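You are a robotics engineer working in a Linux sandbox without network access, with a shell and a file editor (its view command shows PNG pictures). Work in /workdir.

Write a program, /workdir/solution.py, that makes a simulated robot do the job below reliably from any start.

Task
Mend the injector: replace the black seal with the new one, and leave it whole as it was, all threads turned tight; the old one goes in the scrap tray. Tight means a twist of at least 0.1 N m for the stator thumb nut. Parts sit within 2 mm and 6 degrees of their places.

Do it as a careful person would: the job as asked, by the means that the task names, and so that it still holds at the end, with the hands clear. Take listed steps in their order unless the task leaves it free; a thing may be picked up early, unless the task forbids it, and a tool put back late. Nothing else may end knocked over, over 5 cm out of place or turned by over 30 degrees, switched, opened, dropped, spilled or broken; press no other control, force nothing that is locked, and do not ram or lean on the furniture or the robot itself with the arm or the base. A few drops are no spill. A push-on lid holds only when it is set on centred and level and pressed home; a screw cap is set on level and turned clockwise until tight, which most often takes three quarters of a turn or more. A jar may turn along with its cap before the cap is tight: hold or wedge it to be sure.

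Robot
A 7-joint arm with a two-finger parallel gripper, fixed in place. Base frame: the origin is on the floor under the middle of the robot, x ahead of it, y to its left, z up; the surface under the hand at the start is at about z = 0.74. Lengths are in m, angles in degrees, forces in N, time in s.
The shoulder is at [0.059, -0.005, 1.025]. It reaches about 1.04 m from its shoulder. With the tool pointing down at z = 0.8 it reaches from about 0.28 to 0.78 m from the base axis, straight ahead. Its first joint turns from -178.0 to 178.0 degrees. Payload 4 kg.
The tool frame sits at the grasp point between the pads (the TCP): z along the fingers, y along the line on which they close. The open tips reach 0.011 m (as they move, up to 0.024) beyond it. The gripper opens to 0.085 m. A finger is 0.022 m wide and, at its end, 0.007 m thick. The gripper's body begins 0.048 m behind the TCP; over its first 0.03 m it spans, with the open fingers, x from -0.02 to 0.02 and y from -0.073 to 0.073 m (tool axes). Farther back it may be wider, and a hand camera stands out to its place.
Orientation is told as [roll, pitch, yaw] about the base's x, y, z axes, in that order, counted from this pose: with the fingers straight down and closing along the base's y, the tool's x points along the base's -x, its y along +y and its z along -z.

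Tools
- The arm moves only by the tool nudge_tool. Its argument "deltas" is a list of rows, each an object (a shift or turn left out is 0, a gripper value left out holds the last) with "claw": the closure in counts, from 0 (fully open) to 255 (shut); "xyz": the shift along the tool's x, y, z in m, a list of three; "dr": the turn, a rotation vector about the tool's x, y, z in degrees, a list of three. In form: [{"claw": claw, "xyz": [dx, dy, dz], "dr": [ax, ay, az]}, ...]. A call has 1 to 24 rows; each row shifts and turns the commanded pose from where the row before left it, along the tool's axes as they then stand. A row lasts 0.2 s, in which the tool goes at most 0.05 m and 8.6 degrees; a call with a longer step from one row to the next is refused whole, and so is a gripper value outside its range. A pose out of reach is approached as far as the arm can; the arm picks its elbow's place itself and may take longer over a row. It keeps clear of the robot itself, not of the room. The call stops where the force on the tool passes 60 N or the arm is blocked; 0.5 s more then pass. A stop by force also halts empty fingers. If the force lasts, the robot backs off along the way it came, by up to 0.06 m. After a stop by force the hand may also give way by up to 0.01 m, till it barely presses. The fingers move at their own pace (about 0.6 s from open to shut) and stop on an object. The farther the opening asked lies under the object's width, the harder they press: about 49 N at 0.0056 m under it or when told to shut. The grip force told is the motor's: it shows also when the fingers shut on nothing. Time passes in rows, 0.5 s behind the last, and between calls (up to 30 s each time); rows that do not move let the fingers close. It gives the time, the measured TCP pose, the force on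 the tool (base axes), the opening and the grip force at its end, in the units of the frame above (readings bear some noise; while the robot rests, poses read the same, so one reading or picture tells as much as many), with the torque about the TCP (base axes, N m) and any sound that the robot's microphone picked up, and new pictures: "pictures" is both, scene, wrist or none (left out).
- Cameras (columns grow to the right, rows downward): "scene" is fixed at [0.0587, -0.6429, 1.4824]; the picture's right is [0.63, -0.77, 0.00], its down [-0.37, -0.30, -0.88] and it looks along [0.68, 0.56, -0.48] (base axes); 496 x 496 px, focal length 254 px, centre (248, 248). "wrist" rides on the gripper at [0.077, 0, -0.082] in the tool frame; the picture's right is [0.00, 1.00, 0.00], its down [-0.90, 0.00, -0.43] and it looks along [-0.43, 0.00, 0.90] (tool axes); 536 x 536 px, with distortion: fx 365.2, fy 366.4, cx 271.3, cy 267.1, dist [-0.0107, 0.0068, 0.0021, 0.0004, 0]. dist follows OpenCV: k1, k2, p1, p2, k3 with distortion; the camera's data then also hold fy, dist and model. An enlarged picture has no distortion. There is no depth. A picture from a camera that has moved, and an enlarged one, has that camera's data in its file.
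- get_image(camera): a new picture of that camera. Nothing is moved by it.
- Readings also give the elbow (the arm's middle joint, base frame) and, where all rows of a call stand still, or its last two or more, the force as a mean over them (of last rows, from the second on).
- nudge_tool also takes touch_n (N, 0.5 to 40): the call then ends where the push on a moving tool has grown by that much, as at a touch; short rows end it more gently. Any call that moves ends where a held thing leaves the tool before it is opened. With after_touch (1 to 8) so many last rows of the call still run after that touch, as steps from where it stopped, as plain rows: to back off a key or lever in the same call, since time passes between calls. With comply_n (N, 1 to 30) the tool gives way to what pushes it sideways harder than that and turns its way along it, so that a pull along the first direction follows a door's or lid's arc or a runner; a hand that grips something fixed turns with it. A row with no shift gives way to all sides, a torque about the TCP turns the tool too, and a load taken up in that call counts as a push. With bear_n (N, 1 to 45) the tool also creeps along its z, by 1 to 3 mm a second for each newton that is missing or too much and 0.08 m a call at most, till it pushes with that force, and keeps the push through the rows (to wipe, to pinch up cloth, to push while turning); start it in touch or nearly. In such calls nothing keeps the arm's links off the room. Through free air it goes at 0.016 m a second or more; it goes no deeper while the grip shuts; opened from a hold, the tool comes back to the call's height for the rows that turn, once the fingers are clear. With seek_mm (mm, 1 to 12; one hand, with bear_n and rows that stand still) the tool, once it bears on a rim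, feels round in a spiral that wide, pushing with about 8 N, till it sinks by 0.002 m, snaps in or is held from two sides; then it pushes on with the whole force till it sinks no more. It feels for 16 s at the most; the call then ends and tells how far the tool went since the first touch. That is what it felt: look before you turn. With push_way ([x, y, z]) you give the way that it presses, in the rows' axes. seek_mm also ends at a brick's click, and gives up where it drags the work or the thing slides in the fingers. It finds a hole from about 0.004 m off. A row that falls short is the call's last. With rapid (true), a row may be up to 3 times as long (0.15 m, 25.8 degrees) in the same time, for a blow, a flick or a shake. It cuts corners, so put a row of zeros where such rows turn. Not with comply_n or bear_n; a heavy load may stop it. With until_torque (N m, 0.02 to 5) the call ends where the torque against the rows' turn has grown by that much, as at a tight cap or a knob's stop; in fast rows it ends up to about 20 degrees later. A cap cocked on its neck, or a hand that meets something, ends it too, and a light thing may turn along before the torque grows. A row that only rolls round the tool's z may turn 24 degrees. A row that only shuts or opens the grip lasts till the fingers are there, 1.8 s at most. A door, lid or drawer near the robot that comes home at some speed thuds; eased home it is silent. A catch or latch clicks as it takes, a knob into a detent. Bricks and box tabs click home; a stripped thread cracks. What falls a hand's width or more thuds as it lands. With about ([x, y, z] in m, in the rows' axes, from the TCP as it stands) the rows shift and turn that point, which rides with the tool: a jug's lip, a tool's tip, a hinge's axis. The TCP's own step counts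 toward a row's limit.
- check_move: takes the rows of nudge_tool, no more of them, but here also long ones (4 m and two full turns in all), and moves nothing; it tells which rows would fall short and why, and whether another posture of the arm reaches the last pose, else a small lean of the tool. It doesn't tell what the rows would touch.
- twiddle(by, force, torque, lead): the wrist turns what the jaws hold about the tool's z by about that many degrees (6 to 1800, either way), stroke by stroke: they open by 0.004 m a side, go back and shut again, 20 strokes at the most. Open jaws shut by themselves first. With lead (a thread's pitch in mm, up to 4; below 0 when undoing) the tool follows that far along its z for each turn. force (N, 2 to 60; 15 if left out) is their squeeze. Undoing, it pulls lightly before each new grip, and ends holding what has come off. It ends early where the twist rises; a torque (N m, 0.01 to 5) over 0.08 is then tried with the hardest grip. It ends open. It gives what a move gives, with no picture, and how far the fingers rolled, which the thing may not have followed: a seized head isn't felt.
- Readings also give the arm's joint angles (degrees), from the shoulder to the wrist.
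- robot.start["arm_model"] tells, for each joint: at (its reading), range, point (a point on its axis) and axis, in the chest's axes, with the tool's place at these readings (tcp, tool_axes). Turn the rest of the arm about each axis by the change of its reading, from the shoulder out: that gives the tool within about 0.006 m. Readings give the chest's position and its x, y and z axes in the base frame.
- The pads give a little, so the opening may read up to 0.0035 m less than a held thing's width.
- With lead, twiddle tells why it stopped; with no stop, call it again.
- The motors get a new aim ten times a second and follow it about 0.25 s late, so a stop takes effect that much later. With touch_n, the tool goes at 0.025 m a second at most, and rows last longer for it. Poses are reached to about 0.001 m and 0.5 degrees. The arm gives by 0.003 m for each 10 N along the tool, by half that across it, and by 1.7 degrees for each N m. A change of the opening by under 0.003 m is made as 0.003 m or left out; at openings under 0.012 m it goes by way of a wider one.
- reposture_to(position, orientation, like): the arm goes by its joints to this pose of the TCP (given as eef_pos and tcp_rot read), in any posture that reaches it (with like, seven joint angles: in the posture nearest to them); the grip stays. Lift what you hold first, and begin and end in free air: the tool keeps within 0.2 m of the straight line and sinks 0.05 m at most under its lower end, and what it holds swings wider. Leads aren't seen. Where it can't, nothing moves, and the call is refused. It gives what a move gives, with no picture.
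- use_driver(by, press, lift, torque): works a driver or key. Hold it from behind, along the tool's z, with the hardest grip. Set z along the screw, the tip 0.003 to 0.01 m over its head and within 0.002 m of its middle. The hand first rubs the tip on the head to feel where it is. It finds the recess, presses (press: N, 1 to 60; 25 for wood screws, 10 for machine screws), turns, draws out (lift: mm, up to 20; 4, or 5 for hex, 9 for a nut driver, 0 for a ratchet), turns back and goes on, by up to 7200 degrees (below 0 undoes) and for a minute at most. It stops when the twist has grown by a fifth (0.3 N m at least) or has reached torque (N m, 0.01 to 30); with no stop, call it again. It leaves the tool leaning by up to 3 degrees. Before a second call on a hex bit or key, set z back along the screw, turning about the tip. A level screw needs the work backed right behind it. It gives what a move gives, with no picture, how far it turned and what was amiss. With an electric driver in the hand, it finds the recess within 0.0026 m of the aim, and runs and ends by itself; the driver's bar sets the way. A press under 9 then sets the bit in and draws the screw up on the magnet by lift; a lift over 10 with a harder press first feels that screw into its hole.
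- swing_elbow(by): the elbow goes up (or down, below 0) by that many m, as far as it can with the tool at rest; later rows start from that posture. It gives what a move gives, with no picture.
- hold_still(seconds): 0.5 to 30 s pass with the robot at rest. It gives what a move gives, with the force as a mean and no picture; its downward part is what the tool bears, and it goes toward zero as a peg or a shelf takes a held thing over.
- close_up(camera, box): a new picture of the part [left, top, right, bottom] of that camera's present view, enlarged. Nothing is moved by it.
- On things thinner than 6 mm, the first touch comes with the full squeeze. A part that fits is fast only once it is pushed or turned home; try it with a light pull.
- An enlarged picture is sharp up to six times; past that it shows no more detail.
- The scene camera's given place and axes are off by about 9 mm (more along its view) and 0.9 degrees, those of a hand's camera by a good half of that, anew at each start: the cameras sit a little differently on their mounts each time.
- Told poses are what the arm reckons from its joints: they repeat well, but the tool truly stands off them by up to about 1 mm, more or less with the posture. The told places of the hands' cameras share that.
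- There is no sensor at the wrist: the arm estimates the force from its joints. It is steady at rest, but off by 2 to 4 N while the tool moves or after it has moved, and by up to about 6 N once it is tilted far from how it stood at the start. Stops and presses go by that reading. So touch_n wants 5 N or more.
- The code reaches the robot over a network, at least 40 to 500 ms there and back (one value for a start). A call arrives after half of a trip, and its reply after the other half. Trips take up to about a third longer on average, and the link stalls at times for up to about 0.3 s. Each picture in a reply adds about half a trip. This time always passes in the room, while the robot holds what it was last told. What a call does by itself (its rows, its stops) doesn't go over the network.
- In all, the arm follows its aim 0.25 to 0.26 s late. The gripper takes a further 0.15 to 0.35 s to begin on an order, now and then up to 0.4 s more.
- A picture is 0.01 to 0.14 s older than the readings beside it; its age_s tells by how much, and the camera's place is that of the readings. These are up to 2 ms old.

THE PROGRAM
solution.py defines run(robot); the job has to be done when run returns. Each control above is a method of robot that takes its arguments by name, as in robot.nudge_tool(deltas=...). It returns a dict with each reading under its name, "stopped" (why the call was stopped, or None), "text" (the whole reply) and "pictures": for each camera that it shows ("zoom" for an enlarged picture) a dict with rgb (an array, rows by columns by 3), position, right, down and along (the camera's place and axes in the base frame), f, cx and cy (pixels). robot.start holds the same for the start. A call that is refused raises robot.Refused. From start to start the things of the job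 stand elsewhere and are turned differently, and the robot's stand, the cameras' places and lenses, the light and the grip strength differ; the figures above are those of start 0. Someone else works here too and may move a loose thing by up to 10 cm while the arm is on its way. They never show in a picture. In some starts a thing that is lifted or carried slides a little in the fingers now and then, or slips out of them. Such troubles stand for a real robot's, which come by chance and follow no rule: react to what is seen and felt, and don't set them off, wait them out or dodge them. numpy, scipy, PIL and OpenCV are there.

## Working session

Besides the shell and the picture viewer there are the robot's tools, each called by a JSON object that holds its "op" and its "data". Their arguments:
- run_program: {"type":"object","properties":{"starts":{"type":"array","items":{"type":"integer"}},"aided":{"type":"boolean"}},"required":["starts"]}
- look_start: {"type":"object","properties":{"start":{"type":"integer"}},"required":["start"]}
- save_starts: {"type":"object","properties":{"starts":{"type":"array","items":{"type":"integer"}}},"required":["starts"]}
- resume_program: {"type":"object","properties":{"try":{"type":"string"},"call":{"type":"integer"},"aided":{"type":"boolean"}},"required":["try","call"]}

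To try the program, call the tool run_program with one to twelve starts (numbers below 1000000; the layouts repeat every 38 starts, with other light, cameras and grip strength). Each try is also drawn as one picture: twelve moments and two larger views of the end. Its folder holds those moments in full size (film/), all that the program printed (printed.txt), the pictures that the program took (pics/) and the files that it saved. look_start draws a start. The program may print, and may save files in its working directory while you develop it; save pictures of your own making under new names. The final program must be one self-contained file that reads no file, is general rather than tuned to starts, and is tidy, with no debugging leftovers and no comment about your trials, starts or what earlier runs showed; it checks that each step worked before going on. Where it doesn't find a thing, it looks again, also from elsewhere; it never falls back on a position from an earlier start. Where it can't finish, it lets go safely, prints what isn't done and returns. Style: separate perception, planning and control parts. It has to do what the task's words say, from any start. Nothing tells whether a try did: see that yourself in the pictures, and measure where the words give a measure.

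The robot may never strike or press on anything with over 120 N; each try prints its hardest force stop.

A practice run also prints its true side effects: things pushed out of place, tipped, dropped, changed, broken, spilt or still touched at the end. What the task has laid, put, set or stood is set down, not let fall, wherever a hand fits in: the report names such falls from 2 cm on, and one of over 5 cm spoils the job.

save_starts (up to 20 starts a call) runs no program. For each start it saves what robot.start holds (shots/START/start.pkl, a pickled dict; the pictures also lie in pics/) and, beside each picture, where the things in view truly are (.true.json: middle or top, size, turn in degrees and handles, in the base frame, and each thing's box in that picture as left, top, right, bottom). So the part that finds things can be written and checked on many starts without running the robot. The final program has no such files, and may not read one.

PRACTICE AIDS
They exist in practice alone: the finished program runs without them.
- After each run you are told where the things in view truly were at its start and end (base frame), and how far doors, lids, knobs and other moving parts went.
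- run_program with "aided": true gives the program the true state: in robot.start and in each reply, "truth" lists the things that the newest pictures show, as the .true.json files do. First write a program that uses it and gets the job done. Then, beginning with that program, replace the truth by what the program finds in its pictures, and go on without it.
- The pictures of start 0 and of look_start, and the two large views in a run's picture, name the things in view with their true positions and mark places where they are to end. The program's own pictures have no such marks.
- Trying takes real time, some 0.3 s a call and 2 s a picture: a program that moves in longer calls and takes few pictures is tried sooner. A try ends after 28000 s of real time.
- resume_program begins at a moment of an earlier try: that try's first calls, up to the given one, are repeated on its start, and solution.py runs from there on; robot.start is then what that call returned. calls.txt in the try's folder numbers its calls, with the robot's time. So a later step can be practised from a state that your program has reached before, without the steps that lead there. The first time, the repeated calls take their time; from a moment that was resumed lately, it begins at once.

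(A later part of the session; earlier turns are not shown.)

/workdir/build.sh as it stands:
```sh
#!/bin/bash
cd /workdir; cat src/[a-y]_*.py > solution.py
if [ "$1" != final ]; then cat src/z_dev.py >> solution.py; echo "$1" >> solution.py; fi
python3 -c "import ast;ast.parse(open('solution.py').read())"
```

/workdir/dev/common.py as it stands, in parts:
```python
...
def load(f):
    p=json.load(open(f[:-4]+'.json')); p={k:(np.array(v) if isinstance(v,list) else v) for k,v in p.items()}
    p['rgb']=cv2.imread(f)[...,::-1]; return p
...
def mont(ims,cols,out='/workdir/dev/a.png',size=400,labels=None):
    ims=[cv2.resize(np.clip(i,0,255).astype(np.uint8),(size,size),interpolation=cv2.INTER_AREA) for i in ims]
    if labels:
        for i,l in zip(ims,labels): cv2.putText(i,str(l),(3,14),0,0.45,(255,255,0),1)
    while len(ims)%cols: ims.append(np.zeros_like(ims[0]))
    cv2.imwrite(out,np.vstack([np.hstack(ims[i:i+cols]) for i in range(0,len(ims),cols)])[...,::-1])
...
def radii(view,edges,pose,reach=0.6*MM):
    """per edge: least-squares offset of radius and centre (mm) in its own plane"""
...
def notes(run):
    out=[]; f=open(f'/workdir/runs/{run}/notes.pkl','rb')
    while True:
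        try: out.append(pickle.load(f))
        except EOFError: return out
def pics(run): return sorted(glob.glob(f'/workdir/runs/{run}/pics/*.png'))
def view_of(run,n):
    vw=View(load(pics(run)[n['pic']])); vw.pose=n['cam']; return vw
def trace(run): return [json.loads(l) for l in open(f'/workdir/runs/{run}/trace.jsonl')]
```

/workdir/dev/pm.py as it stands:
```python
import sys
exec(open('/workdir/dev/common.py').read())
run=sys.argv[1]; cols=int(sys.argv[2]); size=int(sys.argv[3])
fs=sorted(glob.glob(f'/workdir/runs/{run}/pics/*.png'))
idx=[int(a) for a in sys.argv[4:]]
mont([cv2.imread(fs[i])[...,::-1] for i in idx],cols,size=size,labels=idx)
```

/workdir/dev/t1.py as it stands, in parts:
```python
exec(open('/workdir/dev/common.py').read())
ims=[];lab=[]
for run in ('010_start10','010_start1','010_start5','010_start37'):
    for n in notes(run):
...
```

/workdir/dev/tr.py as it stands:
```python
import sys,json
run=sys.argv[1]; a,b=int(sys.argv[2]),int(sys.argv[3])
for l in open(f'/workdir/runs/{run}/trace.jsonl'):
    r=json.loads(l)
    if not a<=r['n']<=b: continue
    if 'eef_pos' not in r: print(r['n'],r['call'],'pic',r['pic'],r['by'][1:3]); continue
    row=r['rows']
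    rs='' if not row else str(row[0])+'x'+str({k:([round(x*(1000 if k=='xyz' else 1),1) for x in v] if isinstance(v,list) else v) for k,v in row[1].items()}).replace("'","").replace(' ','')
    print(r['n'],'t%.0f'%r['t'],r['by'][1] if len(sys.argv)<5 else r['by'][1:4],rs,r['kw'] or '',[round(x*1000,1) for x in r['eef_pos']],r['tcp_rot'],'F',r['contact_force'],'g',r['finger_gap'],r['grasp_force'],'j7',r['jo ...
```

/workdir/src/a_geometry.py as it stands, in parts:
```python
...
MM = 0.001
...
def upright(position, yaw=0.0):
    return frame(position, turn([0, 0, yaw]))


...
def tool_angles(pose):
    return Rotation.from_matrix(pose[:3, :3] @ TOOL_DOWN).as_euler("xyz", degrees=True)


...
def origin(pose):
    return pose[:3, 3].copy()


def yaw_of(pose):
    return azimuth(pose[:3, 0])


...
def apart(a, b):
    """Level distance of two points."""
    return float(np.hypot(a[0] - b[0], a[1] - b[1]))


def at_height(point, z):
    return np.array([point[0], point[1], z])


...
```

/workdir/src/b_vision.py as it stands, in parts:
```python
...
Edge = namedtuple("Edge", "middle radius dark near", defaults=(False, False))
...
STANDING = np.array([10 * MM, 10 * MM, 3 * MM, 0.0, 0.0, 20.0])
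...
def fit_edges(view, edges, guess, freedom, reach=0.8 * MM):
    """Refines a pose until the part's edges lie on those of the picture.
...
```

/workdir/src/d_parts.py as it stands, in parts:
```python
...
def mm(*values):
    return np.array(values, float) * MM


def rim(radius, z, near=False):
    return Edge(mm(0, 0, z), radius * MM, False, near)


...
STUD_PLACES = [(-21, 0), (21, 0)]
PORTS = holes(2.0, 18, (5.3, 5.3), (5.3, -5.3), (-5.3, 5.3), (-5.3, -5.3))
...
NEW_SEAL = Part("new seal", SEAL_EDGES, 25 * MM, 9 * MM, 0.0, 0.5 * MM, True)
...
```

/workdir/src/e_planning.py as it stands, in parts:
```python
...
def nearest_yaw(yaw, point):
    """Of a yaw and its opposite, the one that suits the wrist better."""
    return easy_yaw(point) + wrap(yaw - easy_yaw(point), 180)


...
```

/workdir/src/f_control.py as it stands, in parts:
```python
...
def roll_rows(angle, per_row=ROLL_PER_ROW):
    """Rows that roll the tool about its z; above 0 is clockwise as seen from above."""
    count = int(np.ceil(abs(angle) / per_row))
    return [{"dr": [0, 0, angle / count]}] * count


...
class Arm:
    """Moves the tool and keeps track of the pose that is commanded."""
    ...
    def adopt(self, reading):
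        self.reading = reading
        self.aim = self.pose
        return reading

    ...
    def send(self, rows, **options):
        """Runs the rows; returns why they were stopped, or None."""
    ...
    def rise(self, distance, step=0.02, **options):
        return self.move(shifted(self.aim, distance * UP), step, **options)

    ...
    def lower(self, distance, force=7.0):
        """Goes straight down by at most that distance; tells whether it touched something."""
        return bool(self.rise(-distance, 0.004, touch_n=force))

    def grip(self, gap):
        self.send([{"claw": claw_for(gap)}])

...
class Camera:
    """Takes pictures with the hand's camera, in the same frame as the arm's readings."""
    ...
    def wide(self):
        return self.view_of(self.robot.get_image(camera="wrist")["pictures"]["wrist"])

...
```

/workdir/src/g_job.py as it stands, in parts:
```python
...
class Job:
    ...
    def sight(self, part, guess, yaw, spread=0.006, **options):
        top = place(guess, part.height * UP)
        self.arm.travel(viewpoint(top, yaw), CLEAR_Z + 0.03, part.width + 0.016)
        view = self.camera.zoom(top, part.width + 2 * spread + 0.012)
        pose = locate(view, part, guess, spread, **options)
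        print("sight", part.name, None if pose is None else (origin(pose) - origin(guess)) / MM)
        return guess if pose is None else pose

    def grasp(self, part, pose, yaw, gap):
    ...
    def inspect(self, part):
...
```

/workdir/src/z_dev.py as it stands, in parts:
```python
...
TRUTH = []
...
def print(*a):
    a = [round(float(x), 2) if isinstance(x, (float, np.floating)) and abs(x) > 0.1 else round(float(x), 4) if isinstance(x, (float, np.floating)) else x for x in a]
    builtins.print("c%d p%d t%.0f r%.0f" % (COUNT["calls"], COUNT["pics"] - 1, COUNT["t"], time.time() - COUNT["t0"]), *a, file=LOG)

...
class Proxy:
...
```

View /workdir/dev/a.png

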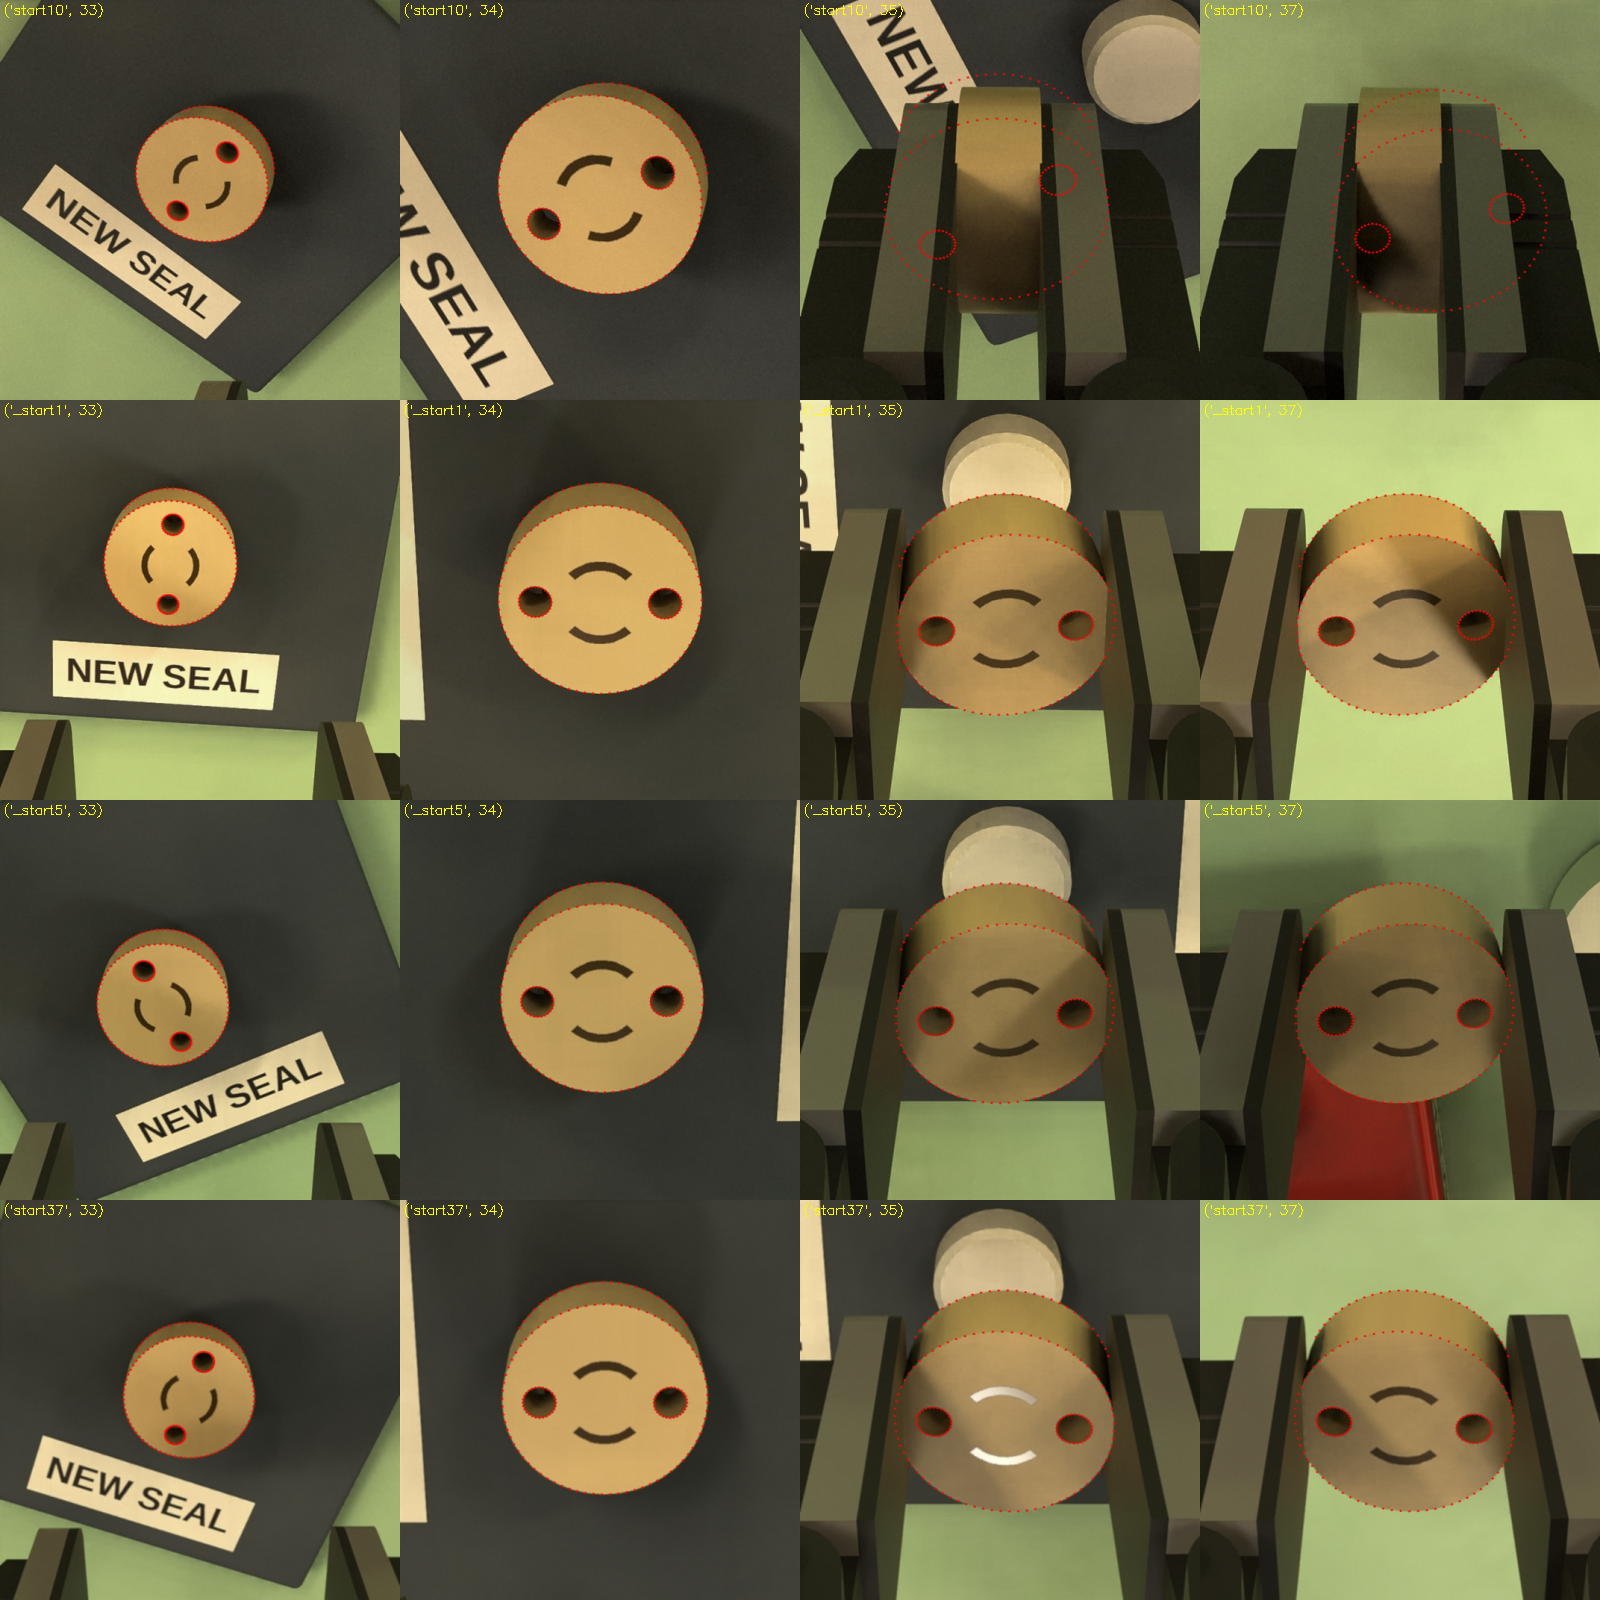

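```bash
cd /workdir && python3 - <<'E'
exec(open('/workdir/dev/common.py').read())
T=trace('010_start10')
keys={}
for s in (0,1,5,10,37):
    for r in trace(f'010_start{s}'):
        for k in r:
            if 'times; it has' in k: continue
            keys.setdefault(k,(s,r['n'],str(r[k])[:200]))
for k,v_ in keys.items(): print(repr(k),v_)
print({k:v for k,v in T[161].items()})
E
grep -n "^162\|^ *162" -A3 runs/010_start10/calls.txt | head; ls runs/010_start10
```

```text
'stopped' (0, 1, 'None')
't' (0, 1, '11.7')
'eef_pos' (0, 1, '[0.4349, -0.2026, 1.0806]')
'tcp_rot' (0, 1, '[-0.2, 25.0, 154.7]')
'contact_force' (0, 1, '[0.1, -1.8, 0.1]')
'wrist_torque' (0, 1, '[0.2, 0.14, 0.07]')
'finger_gap' (0, 1, '0.0851')
'grasp_force' (0, 1, '0.1')
'joint angles' (0, 1, '[-28.4, -1.0, 1.7, 106.6, -2.9, 49.6, 6.3]')
'n' (0, 1, '1')
'call' (0, 1, 'reposture_to')
'kw' (0, 1, "{'position': [0.43508003438841275, -0.20274457742829421, 1.08], 'like': [-24.985225023942824, 15, 0, 85, 0, 55, 0], 'orientation': [0.0, 25.00000000000002, 155.01477497605717]}")
'rows' (0, 1, 'None')
'pic' (0, 1, 'None')
'by' (0, 1, "['untwist', 'survey', 'run', '<module>', '_run_code']")
'real' (0, 1, '14.4')
"joints allow a turn about the tool's z of" (0, 2, '[180.0, -170.0]')
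'taken' (0, 3, '')
'truth' (0, 3, "[{'name': 'valve stand', 'centre': [0.618, -0.107, 0.791], 'size': [0.13, 0.1, 0.103], 'yaw': -52.0, 'tilt': 0, 'foot_top_z': [0.74, 0.843]}, {'name': 'new seal', 'centre': [0.553, 0.235, 0.759], 'siz")
'stopped in row 5' (0, 41, "the force on the tool changed by as much as was asked; the commanded pose now lies on the row's line, as far along as the tool got")
'mean force' (0, 42, '[0.29, -1.51, -0.16]')
'stopped in row 6' (0, 91, "the force on the tool changed by as much as was asked; the commanded pose now lies on the row's line, as far along as the tool got")
'stopped in row 8' (0, 141, "the force on the tool changed by as much as was asked; the commanded pose now lies on the row's line, as far along as the tool got")
'stopped in row 14' (0, 216, "the force on the tool changed by as much as was asked; the commanded pose now lies on the row's line, as far along as the tool got")
'stopped in row 9' (0, 248, "the force on the tool changed by as much as was asked; the commanded pose now lies on the row's line, as far along as the tool got")
'stopped in row 4' (0, 277, "the force on the tool changed by as much as was asked; the commanded pose now lies on the row's line, as far along as the tool got")
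'stopped in row 13' (0, 304, 'the torque grew by the amount asked; the commanded pose is now the measured one')
'fingers rolled' (0, 307, '2.0')
'strokes' (0, 307, '2')
'stopped in row 3' (1, 275, "the force on the tool changed by as much as was asked; the commanded pose now lies on the row's line, as far along as the tool got")
'out of reach, approached as far as the arm can' (10, 158, 'row 14 (row 14: joint 4 at its end (1 is at the shoulder); short by 0.035 m and 0.0 degrees)')
'stops so far' (10, 185, '1, the hardest at 62 N')
'the tool went since the first touch' (10, 191, '[0.0035, 0.0004, 0.0001]')
'stopped in row 12' (10, 228, "the force on the tool changed by as much as was asked; the commanded pose now lies on the row's line, as far along as the tool got")
'stopped in row 2' (10, 319, 'the held thing left the tool; the commanded pose is now the measured one')
{'stopped': None, 't': 380.6, 'eef_pos': [0.3296, 0.6647, 0.895], 'tcp_rot': [0.3, 0.8, -89.8], 'contact_force': [-0.3, 0.6, -1.1], 'wrist_torque': [-0.01, -0.17, -0.13], 'finger_gap': 0.0404, 'grasp_force': 0.1, 'joint angles': [67.6, 75.4, -19.0, 2.0, 18.7, 101.9, 22.0], 'out of reach, approached as far as the arm can': 'row 4 (row 4: joint 4 at its end (1 is at the shoulder); short by 0.005 m and 8.0 degrees)', "joints allow a turn about the tool's z of": [190.0, -150.0], 'n': 162, 'call': 'nudge_tool', 'kw': {}, 'rows': [6, {'xyz': [0.0017236930008958096, 0.002578444939418429, -2.220446049250313e-16], 'dr': [2.3974621389824047e-14, 5.427791459116131e-15, -7.933821450187893], 'claw': 132}], 'pic': None, 'by': ['send', 'move', 'travel', 'sight', 'take'], 'real': 766.9}
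162:162 380.6 s nudge_tool
163-163 382.2 s nudge_tool
164-164 382.3 s close_up
165-165 383.6 s nudge_tool
calls.txt
film
film.png
log.txt
notes.pkl
pics
printed.txt
solution.py
state0.pkl
state1.pkl
state10.pkl
state11.pkl
state12.pkl
state2.pkl
state3.pkl
state4.pkl
state5.pkl
state6.pkl
state7.pkl
state8.pkl
state9.pkl
trace.jsonl
```

```bash
cd /workdir && cat > dev/moves.py <<'E'
exec(open('/workdir/dev/common.py').read())
# list the truth of each thing whenever it changes
for run in sys.argv[2:]:
    last={}; print('##',run); eef=None
    for r in trace(run):
        if 'eef_pos' in r: eef=r['eef_pos']; gap=r['finger_gap']
        for t in r.get('truth',[]):
            if not any(w in t['name'] for w in sys.argv[1].split(',')) or 'centre' not in t: continue
            c=np.array(t['centre'])
            if t['name'] not in last or np.linalg.norm(c-last[t['name']])>0.003:
                print(r['n'],'p',r['pic'],t['name'],c,t['yaw'],t['tilt'],'INHAND' if eef and apart(c,eef)<0.01 and abs(c[2]-eef[2])<0.035 else '')
            last[t['name']]=c
E
python3 dev/moves.py board,tray,stand,leaflet,new 010_start0 010_start1 010_start5 010_start37
```

```text
## 010_start0
3 p 2 valve stand [ 0.618 -0.107  0.791] -52.0 0 
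3 p 2 new seal [0.553 0.235 0.759] -76.0 0 
3 p 2 scrap tray [0.534 0.093 0.754] -164.0 0 
3 p 2 seal board [0.553 0.235 0.747] -76.0 0 
9 p 5 valve leaflet [ 0.861 -0.275  0.873] -95.0 0 
167 p 35 new seal [0.551 0.239 0.759] -76.0 0 
## 010_start1
3 p 2 valve stand [0.194 0.611 0.791] -46.0 0 
3 p 2 new seal [-0.155  0.527  0.759] 12.0 0 
3 p 2 scrap tray [-0.005  0.557  0.754] 118.0 0 
3 p 2 seal board [-0.155  0.527  0.747] 12.0 0 
9 p 5 valve leaflet [0.363 0.83  0.873] -6.0 0 
157 p 35 new seal [-0.155  0.527  0.781] 12.0 5 INHAND
160 p 36 new seal [0.236 0.568 0.87 ] -46.0 5 INHAND
171 p 38 new seal [0.194 0.61  0.826] -46.0 0 INHAND
173 p 39 new seal [0.194 0.611 0.813] -46.0 0 INHAND
## 010_start5
3 p 2 valve stand [0.597 0.343 0.791] -45.0 0 
3 p 2 new seal [0.368 0.605 0.759] -7.0 0 
3 p 2 scrap tray [0.49  0.504 0.754] -39.0 0 
3 p 2 seal board [0.368 0.605 0.747] -7.0 0 
9 p 5 valve leaflet [0.953 0.471 0.873] -35.0 0 
168 p 35 new seal [0.368 0.606 0.78 ] -7.0 5 INHAND
171 p 36 new seal [0.553 0.386 0.867] -45.0 5 INHAND
178 p 38 new seal [0.596 0.343 0.826] -45.0 1 INHAND
180 p 39 new seal [0.597 0.343 0.813] -45.0 0 INHAND
## 010_start37
3 p 2 valve stand [0.147 0.397 0.791] -22.0 0 
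3 p 2 new seal [-0.175  0.573  0.759] -4.0 0 
3 p 2 scrap tray [0.008 0.538 0.754] 5.0 0 
3 p 2 seal board [-0.175  0.573  0.747] -4.0 0 
40 p 11 valve leaflet [0.363 0.865 0.873] -15.0 0 
162 p 35 new seal [-0.174  0.574  0.78 ] -4.0 5 INHAND
165 p 36 new seal [0.203 0.374 0.868] -22.0 5 INHAND
169 p 38 new seal [0.146 0.397 0.825] -22.0 0 INHAND
171 p 39 new seal [0.147 0.397 0.813] -22.0 0 INHAND
```

```bash
cd /workdir && python3 dev/pm.py 010_start5 5 320 9 10 11 17 18 22 23 29 30 38 39 40 42 45 46 47 48 50 53 54 55 56 57 58 60
```

```text
(no output)
```

View /workdir/dev/a.png

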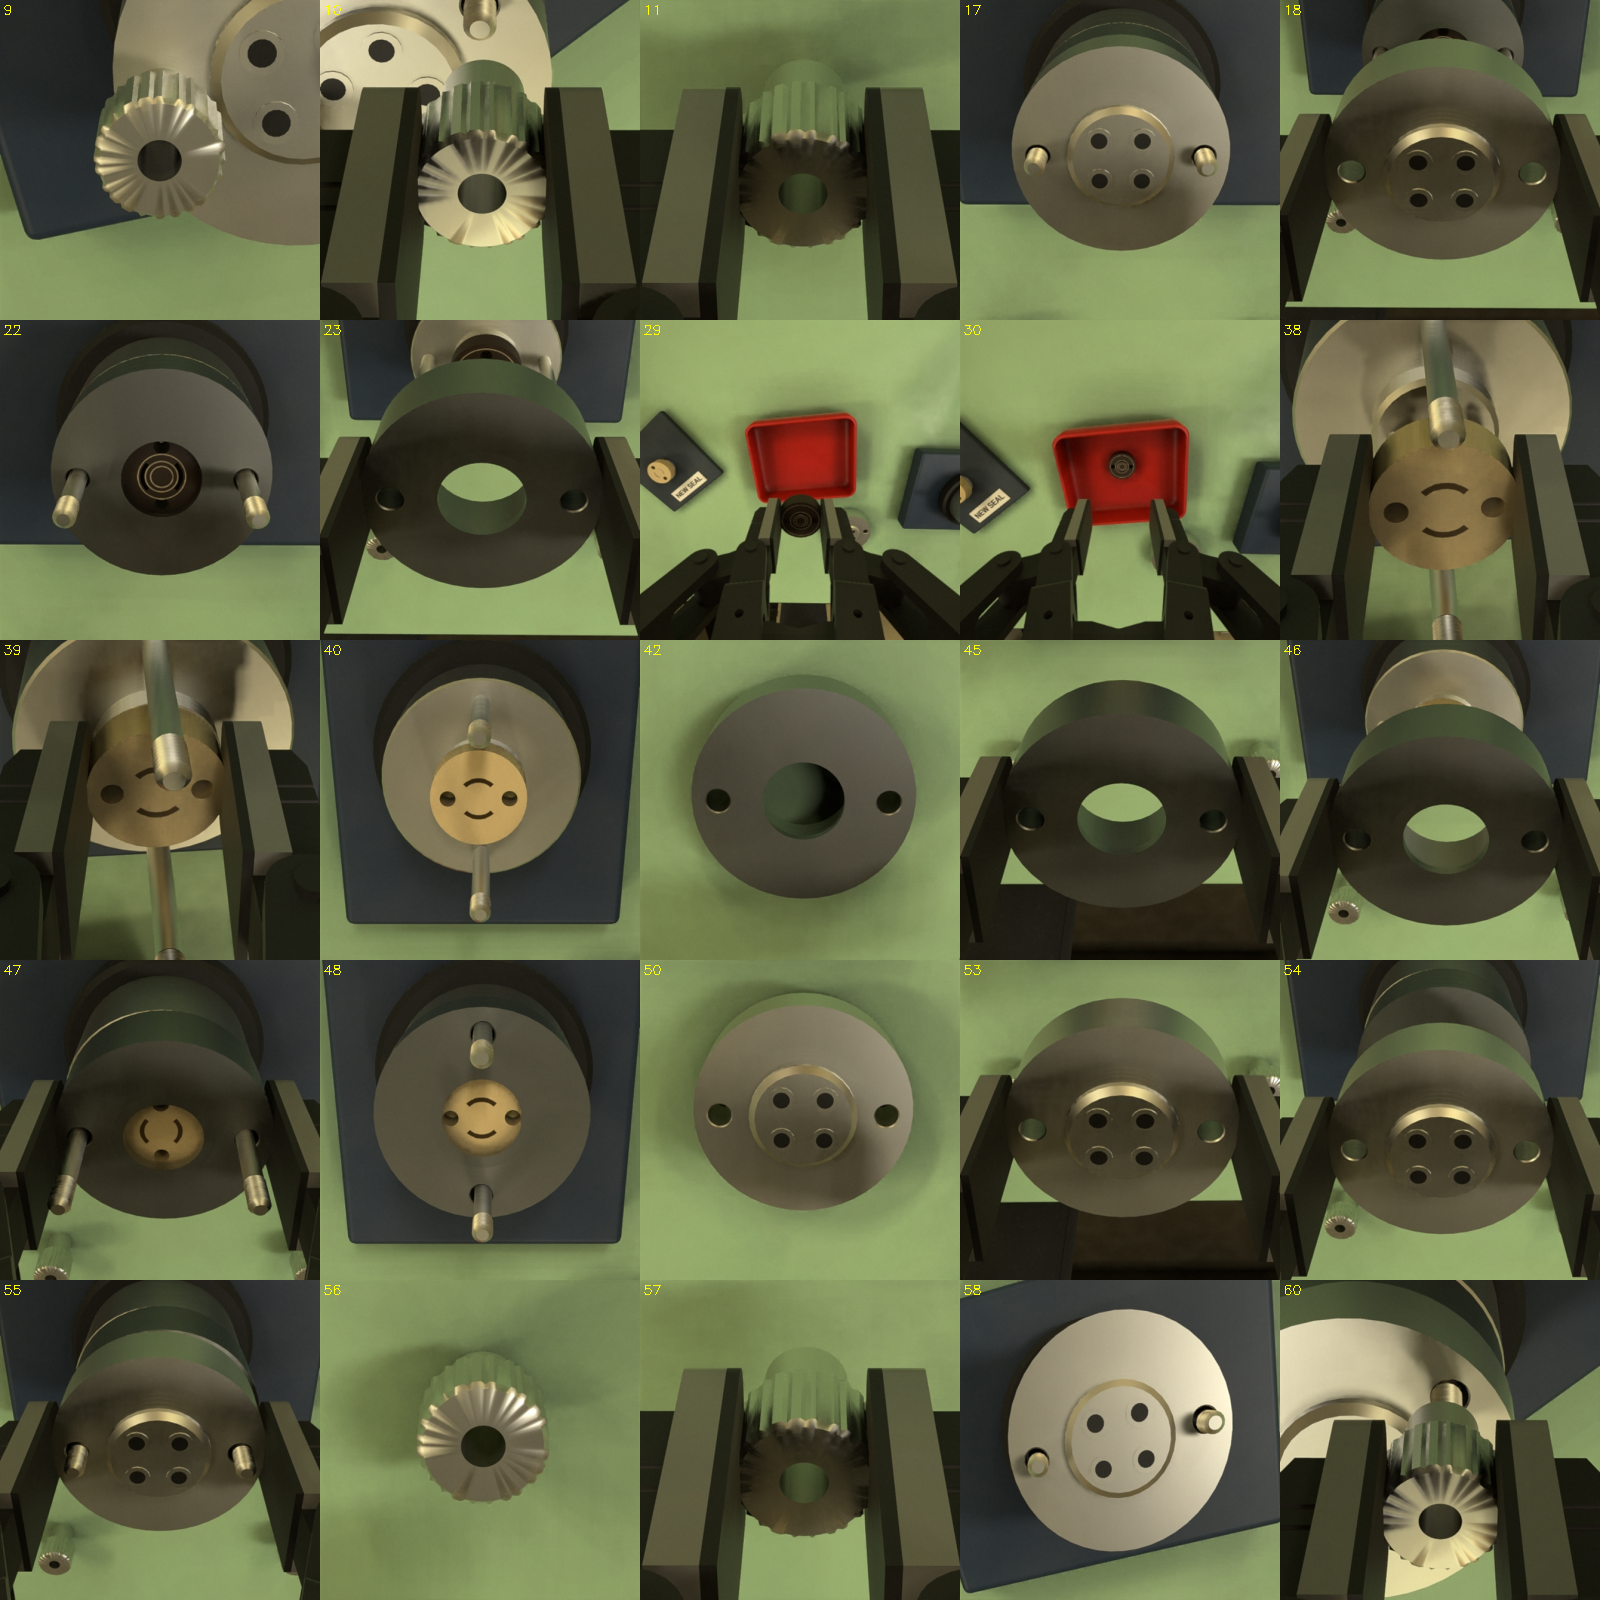

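```bash
cd /workdir && cat > dev/t2.py <<'E'
exec(open('/workdir/dev/common.py').read())
def H(r,z,*pl): return [Edge(mm(x,y,z),r*MM) for x,y in pl]
RE=H(3.0,18,*STUD_PLACES)+[rim(10,18),rim(27.5,18),rim(27.5,0,True)]
HE=PORTS+H(3.0,15,*STUD_PLACES)+[rim(27.5,15),rim(27.5,0,True),rim(13.5,15),rim(12,18)]
for run in ('010_start0','010_start5','010_start1','010_start37'):
    for n in notes(run):
        if n['pic'] in (42,50):
            E=RE if n['pic']==42 else HE
            vw=view_of(run,n); f=fit_edges(vw,E,n['pose'],STANDING)
            print(run,n['part'],origin(f.pose)/MM,f.support); print(radii(vw,E,f.pose,0.9*MM)[(0 if n['pic']==42 else 4):].T[:3])
E
python3 dev/t2.py
```

```text
010_start0 stator ring [ 601.232 -250.776  739.704] [0.191 0.929 0.805 0.933 0.649]
[[  3.011   3.009  10.123  27.5    27.835]
 [-20.949  20.903   0.019   0.007   0.08 ]
 [ -0.498   0.002  -0.041  -0.015   0.421]]
010_start0 stator head [663.897  25.621 742.399] [0.679 0.893 1.    1.    0.536 0.857 0.985 1.    0.529 1.   ]
[[  3.198   3.018  27.504  27.446  13.737  11.996]
 [-21.002  20.905   0.011   0.012   0.109  -0.003]
 [ -0.232  -0.017  -0.006  -0.057  -0.343  -0.014]]
010_start5 stator ring [631.214 115.676 740.97 ] [1.    0.536 0.944 0.966 0.91 ]
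[[  2.996   3.245  10.134  27.504  27.754]
 [-20.954  21.039   0.028  -0.002   0.037]
 [  0.006  -0.147   0.016  -0.01    0.281]]
010_start5 stator head [463.062 391.379 743.888] [0.964 1.    0.536 0.643 1.    0.593 0.96  1.    0.502 0.799]
[[  3.003   3.174  27.497  27.491  13.742  11.963]
 [-20.952  20.981  -0.006   0.002  -0.04   -0.005]
 [  0.008  -0.073  -0.016  -0.041   0.308   0.02 ]]
010_start1 stator ring [227.526 425.74  739.187] [0.393 0.964 0.933 0.863 0.956]
[[  2.995   3.022  10.122  27.5    27.724]
 [-20.897  20.951   0.027   0.006  -0.006]
 [ -0.506   0.015  -0.02   -0.025   0.267]]
010_start1 stator head [ 64.503 667.214 742.101] [1.    1.    0.75  0.75  1.    0.357 0.873 1.    0.559 0.877]
[[  2.987   3.022  27.504  27.537  13.481  11.98 ]
 [-20.954  20.932  -0.     -0.018   0.027  -0.001]
 [  0.008  -0.463  -0.01    0.023  -0.069  -0.001]]
010_start37 stator ring [396.648 459.007 740.419] [1.    0.214 0.967 0.838 0.875]
[[  2.961   2.975  10.112  27.5    27.925]
 [-20.938  21.009   0.031   0.002   0.027]
 [ -0.02   -0.354   0.055   0.007   0.454]]
010_start37 stator head [276.147 493.698 743.247] [0.536 0.571 1.    1.    0.328 1.    0.889 0.985 0.583 0.854]
[[  2.929   2.973  27.49   27.555  13.473  11.972]
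 [-20.893  20.983   0.027   0.016  -0.076  -0.016]
 [ -0.473   0.022  -0.027   0.034  -0.05    0.023]]
```

```bash
cd /workdir && python3 - <<'E'
exec(open('/workdir/dev/common.py').read())
ims=[]
for run,ps in (('010_start5',(31,32,56)),('010_start37',(31,32,60))):
    for p in ps: ims.append(load(pics(run)[p])['rgb'])
mont(ims,3,size=536)
E
```

```text
(no output)
```

View /workdir/dev/a.png

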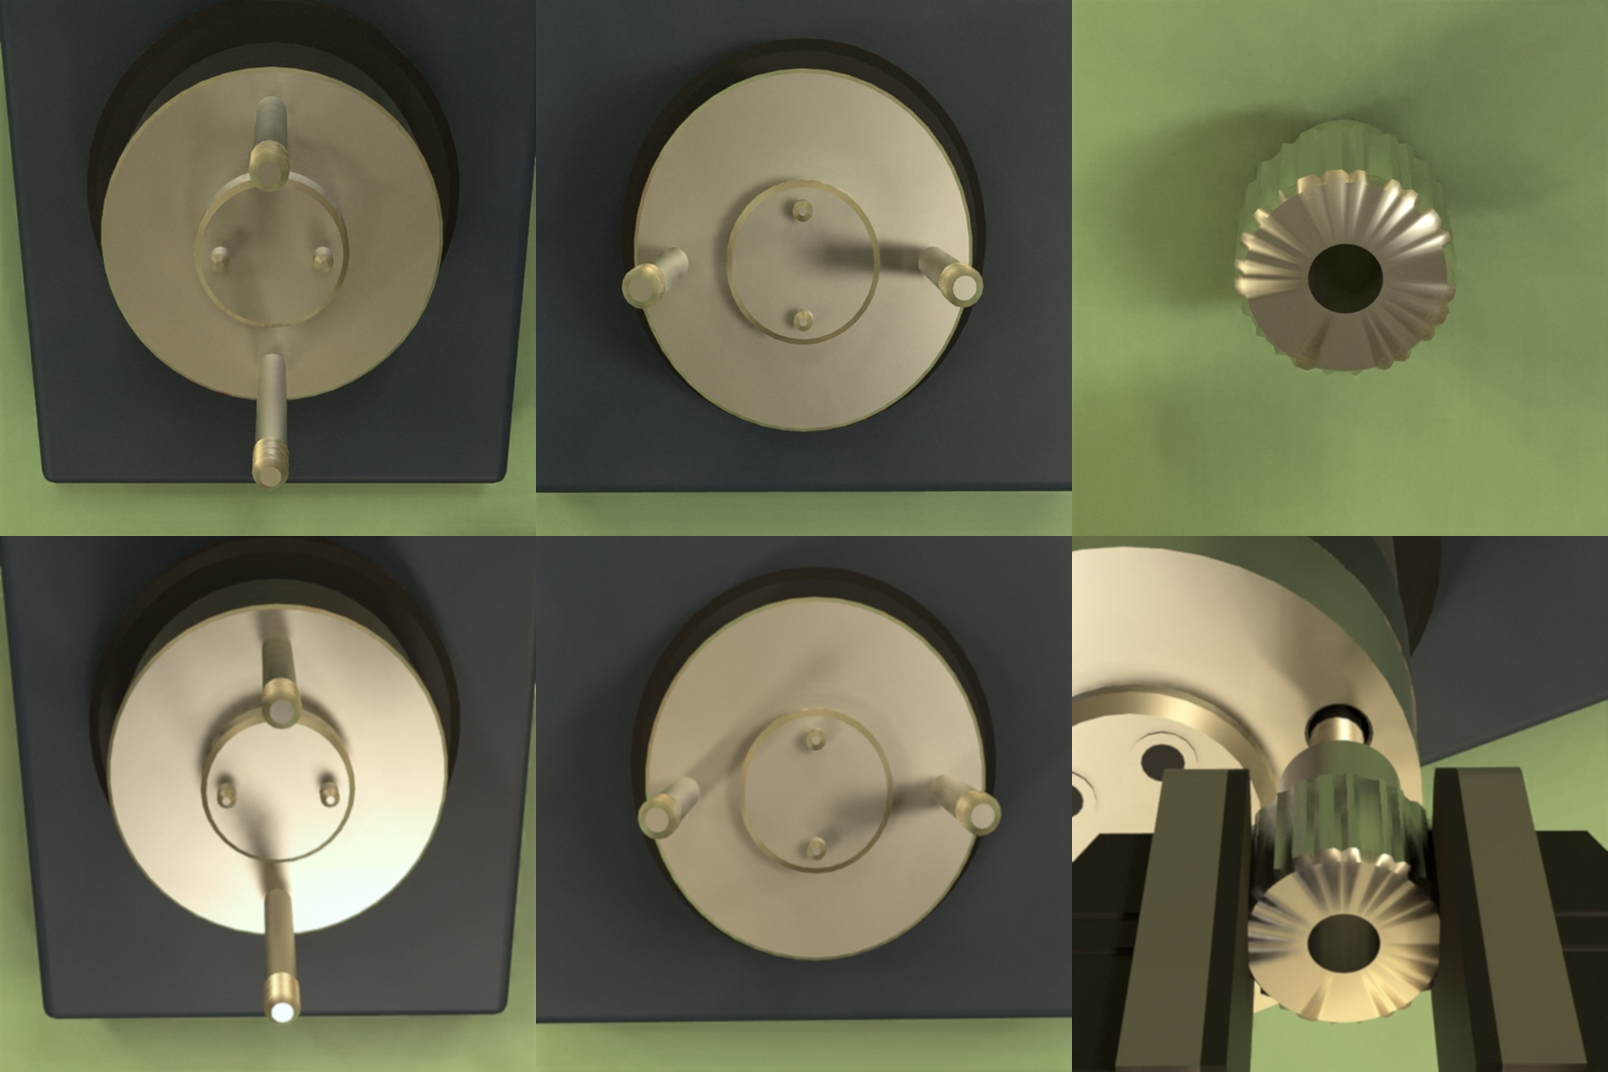

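```bash
cd /workdir && python3 dev/tr.py 010_start5 286 304; cat > /tmp/exp.py <<'E'
def restore(robot, run, k):
    job = Job.__new__(Job); job.robot = robot; job.arm = Arm(robot)
    calls, state, correction, offsets, aim = pickle.load(open("/workdir/runs/%s/state%d.pkl" % (run, k), "rb"))
    vars(job).update(state); job.things = {}
    start = pickle.load(open("/workdir/shots/%s/start.pkl" % run.split("start")[1], "rb"))
    class R: pass
    r = R(); r.start = start
    job.camera = Camera(r, Arm(r)); job.camera.robot = robot; job.camera.arm = job.arm
    job.camera.correction, job.camera.offsets = correction, offsets
    return job

def true(name):
    return [(t["centre"], t["yaw"], t["tilt"]) for t in TRUTH if t["name"] == name]

def run(robot):
    robot = Proxy(robot)
    try:
        if robot.start["t"] < 450:
            job = restore(robot, "010_start5", 8); arm = job.arm
            pose = upright([0.369, 0.605, 0.756], 83)
            for across, tips, pre in ((0, .5, 14), (0, -2.5, 14), (0, 3, 14), (90, .5, 14), (90, -2.5, 14), (30, .5, 14), (30, -2.5, 14), (0, .5, 5), (0, -2.5, 5), (30, -2.5, 5), (0, -4.5, 14), (90, -2.5, 5)):
                part = NEW_SEAL._replace(tips=tips * MM)
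                yaw = nearest_yaw(yaw_of(pose) + 90 + across, origin(pose))
                pose = job.sight(part, pose, yaw)
                pose = upright(at_height(origin(pose), 0.7562), yaw_of(pose))
                job.grasp(part, pose, yaw, part.width + 0.014)
                if pre < 14: arm.grip(part.width + pre * MM)
                arm.grip(0); job.inspect(part); a = true("new seal")
                arm.rise(0.004); job.inspect(part)
                print("VARIANT", across, tips, pre, arm.gap, a, true("new seal"))
                arm.lower(0.008, 5); arm.grip(0.039); arm.rise(0.03)
        else:
            job = restore(robot, "010_start5", 11); arm = job.arm
            def look(what):
                job.camera.wide(); print(what, true("stator thumb nut"), true("valve stand"), arm.pose[2, 3] / MM, tool_angles(arm.pose)[2], arm.reading["wrist_torque"], arm.gap)
            look("before")
            arm.adopt(robot.twiddle(by=900, torque=0.12, lead=0.8)); print(arm.reading["text"][-130:]); look("twiddle .12")
            for torque in (0.2, 0.3):
                arm.adopt(robot.twiddle(by=200, torque=torque, lead=0.8)); print(arm.reading["text"][-130:]); look("twiddle %.2f" % torque)
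            arm.grip(0); arm.send(roll_rows(-60, 10)); look("undone")
            for k in range(30):
                arm.send(roll_rows(4) + [{}, {}]); look("step"); print(arm.reading["text"][-120:] if "sound" in arm.reading["text"] else "")
    except Exception:
        print(traceback.format_exc()); builtins.print(traceback.format_exc()[-300:])
E
./build.sh "$(cat /tmp/exp.py)"; python3 -c "
import pickle;print(pickle.load(open('runs/010_start5/state8.pkl','rb'))[0])"
```

```text
286 t576 screw 15x{xyz:[0,0,-2.4]}  [583.1, 356.5, 875.1] [0.4, 0.0, 3.6] F [-0.2, 0.2, 0.7] g 0.025 0.1 j7 124.2  
287 t578 screw 2x{claw:255}  [583.3, 357.0, 875.1] [0.5, -0.1, 3.8] F [-0.3, -0.3, 5.1] g 0.0164 41.6 j7 124.4  
288 t583 screw 13x{dr:[0,0,23.5]} {'until_torque': 0.3} [582.8, 357.3, 873.8] [0.2, -0.4, 58.9] F [-1.7, 2.4, 3.3] g 0.016 42.1 j7 -130.7  
289 t590 screw 15x{xyz:[0,0,-2.4]}  [583.4, 356.1, 873.5] [0.5, 0.0, 3.9] F [-0.2, 0.5, -0.4] g 0.025 0.1 j7 124.6  
290 t591 screw 2x{claw:255}  [583.4, 357.1, 875.1] [0.4, 0.0, 3.9] F [-1.8, 0.8, 6.3] g 0.0164 41.5 j7 124.6  
291 t596 screw 13x{dr:[0,0,23.5]} {'until_torque': 0.3} [582.7, 357.4, 873.7] [0.2, -0.4, 59.0] F [-1.6, 1.7, 3.7] g 0.016 41.8 j7 -130.7  
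292 t603 screw 15x{xyz:[0,0,-2.4]}  [583.9, 356.3, 873.3] [0.4, 0.1, 3.8] F [-0.7, -0.7, 0.3] g 0.025 0.0 j7 124.8  
293 close_up pic 63 ['screw', 'nut_on']
294 t605 screw 2x{claw:255}  [583.6, 357.2, 873.6] [0.4, 0.0, 3.7] F [0.8, 0.2, 4.4] g 0.0164 42.2 j7 124.6  
295 t610 screw 13x{dr:[0,0,23.5]} {'until_torque': 0.3} [583.0, 357.6, 872.8] [0.1, -0.5, 58.9] F [-2.0, 1.9, 4.0] g 0.0156 42.4 j7 -129.9  
296 t616 screw 15x{xyz:[0,0,-2.4]}  [583.1, 356.6, 872.6] [0.4, 0.0, 3.9] F [-0.1, 0.7, 0.5] g 0.025 0.0 j7 122.9  
297 t618 screw 2x{claw:255}  [582.9, 357.1, 872.5] [0.5, 0.0, 3.9] F [-1.9, 0.1, 6.1] g 0.0164 41.5 j7 122.9  
298 t625 screw 13x{dr:[0,0,23.5]} {'until_torque': 0.3} [582.5, 357.2, 871.5] [0.1, -0.5, 59.0] F [-1.0, 0.9, 1.4] g 0.016 42.4 j7 -127.9 stopped in row 13: the torque grew by the amount asked; the commanded  
299 t627 nut_on  {'seconds': 1} [582.5, 357.2, 871.5] [0.1, -0.5, 59.1] F [-0.4, 0.3, 0.9] g 0.016 41.9 j7 -127.8  
300 t628 grip 1x{claw:180}  [582.5, 357.2, 871.5] [0.1, -0.5, 59.1] F [-0.5, 0.1, 0.8] g 0.025 0.0 j7 -127.8  
301 t646 nut_on  {'by': 200, 'torque': 0.2, 'lead': 0.7} [582.3, 357.2, 871.5] [0.1, -0.5, 48.4] F [0.1, 0.8, 0.4] g 0.025 0.0 j7 -138.3 the twist at the wrist rose to the torque asked for 
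302 t647 move 2x{xyz:[-0.1,0.0,-15.0],dr:[-0.0,0.0,-0.0]}  [582.6, 356.9, 901.4] [0.0, -0.5, 48.4] F [0.4, 0.8, -0.2] g 0.025 0.1 j7 -139.8  
303 t650 move 11x{xyz:[-0.1,-0.2,-2.9],dr:[-0.1,0.1,-7.8]}  [583.9, 356.1, 933.1] [-0.3, 0.0, 134.7] F [0.2, 0.6, 1.0] g 0.025 0.0 j7 -59.5  
304 close_up pic 64 ['look_around', 'nut_on']
150
```

{"op": "resume_program", "data": {"try": "010_start5", "call": 150, "aided": true}}

```text
start 5: the program ran to its end; ended at 624 s after 213 calls; force stops 0; side effects: none; picture: runs/011_start5/film.png
truly, at the start (base frame, m): valve stand middle [0.597, 0.343, 0.791], turned -45.0 degrees; new seal middle [0.368, 0.605, 0.759], turned -7.0 degrees; stator ring middle [0.597, 0.343, 0.811], turned -45.0 degrees; stator head middle [0.597, 0.343, 0.827], turned -45.0 degrees; stator thumb nut middle [0.582, 0.358, 0.846], turned -45.0 degrees; stator thumb nut middle [0.611, 0.328, 0.846], turned -45.0 degrees; scrap top [0.49, 0.504, 0.744], turned -39.0 degrees
truly, at the end (base frame, m): valve stand middle [0.597, 0.343, 0.791], turned -45.0 degrees; new seal middle [0.368, 0.607, 0.759], turned -9.0 degrees; stator head middle [0.462, 0.391, 0.75], turned -35.0 degrees; black seal middle [0.494, 0.511, 0.748], turned 46.0 degrees; scrap top [0.49, 0.504, 0.744], turned -39.0 degrees; seal board middle [0.368, 0.606, 0.747], turned -7.0 degrees; scrap tray middle [0.49, 0.504, 0.754], turned -39.0 degrees
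```

{"op": "resume_program", "data": {"try": "010_start5", "call": 292, "aided": true}}

```text
start 5: the program ran to its end; ended at 730 s after 70 calls; force stops 0; side effects: wj stator nut0 is still touched; picture: runs/012_start5/film.png
truly, at the start (base frame, m): valve stand middle [0.597, 0.343, 0.791], turned -45.0 degrees; new seal middle [0.368, 0.605, 0.759], turned -7.0 degrees; stator ring middle [0.597, 0.343, 0.811], turned -45.0 degrees; stator head middle [0.597, 0.343, 0.827], turned -45.0 degrees; stator thumb nut middle [0.582, 0.358, 0.846], turned -45.0 degrees; stator thumb nut middle [0.611, 0.328, 0.846], turned -45.0 degrees; scrap top [0.49, 0.504, 0.744], turned -39.0 degrees
truly, at the end (base frame, m): valve stand middle [0.597, 0.343, 0.791], turned -45.0 degrees; stator ring middle [0.597, 0.343, 0.811], turned -46.0 degrees; stator head middle [0.597, 0.343, 0.827], turned -45.0 degrees; stator thumb nut middle [0.582, 0.358, 0.846], turned -86.0 degrees; black seal middle [0.494, 0.511, 0.748], turned 46.0 degrees; scrap top [0.49, 0.504, 0.744], turned -39.0 degrees; scrap tray middle [0.49, 0.504, 0.754], turned -39.0 degrees; seal board middle [0.368, 0.605, 0.747], turned -7.0 degrees; valve leaflet middle [0.953, 0.471, 0.873], turned -35.0 degrees
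```

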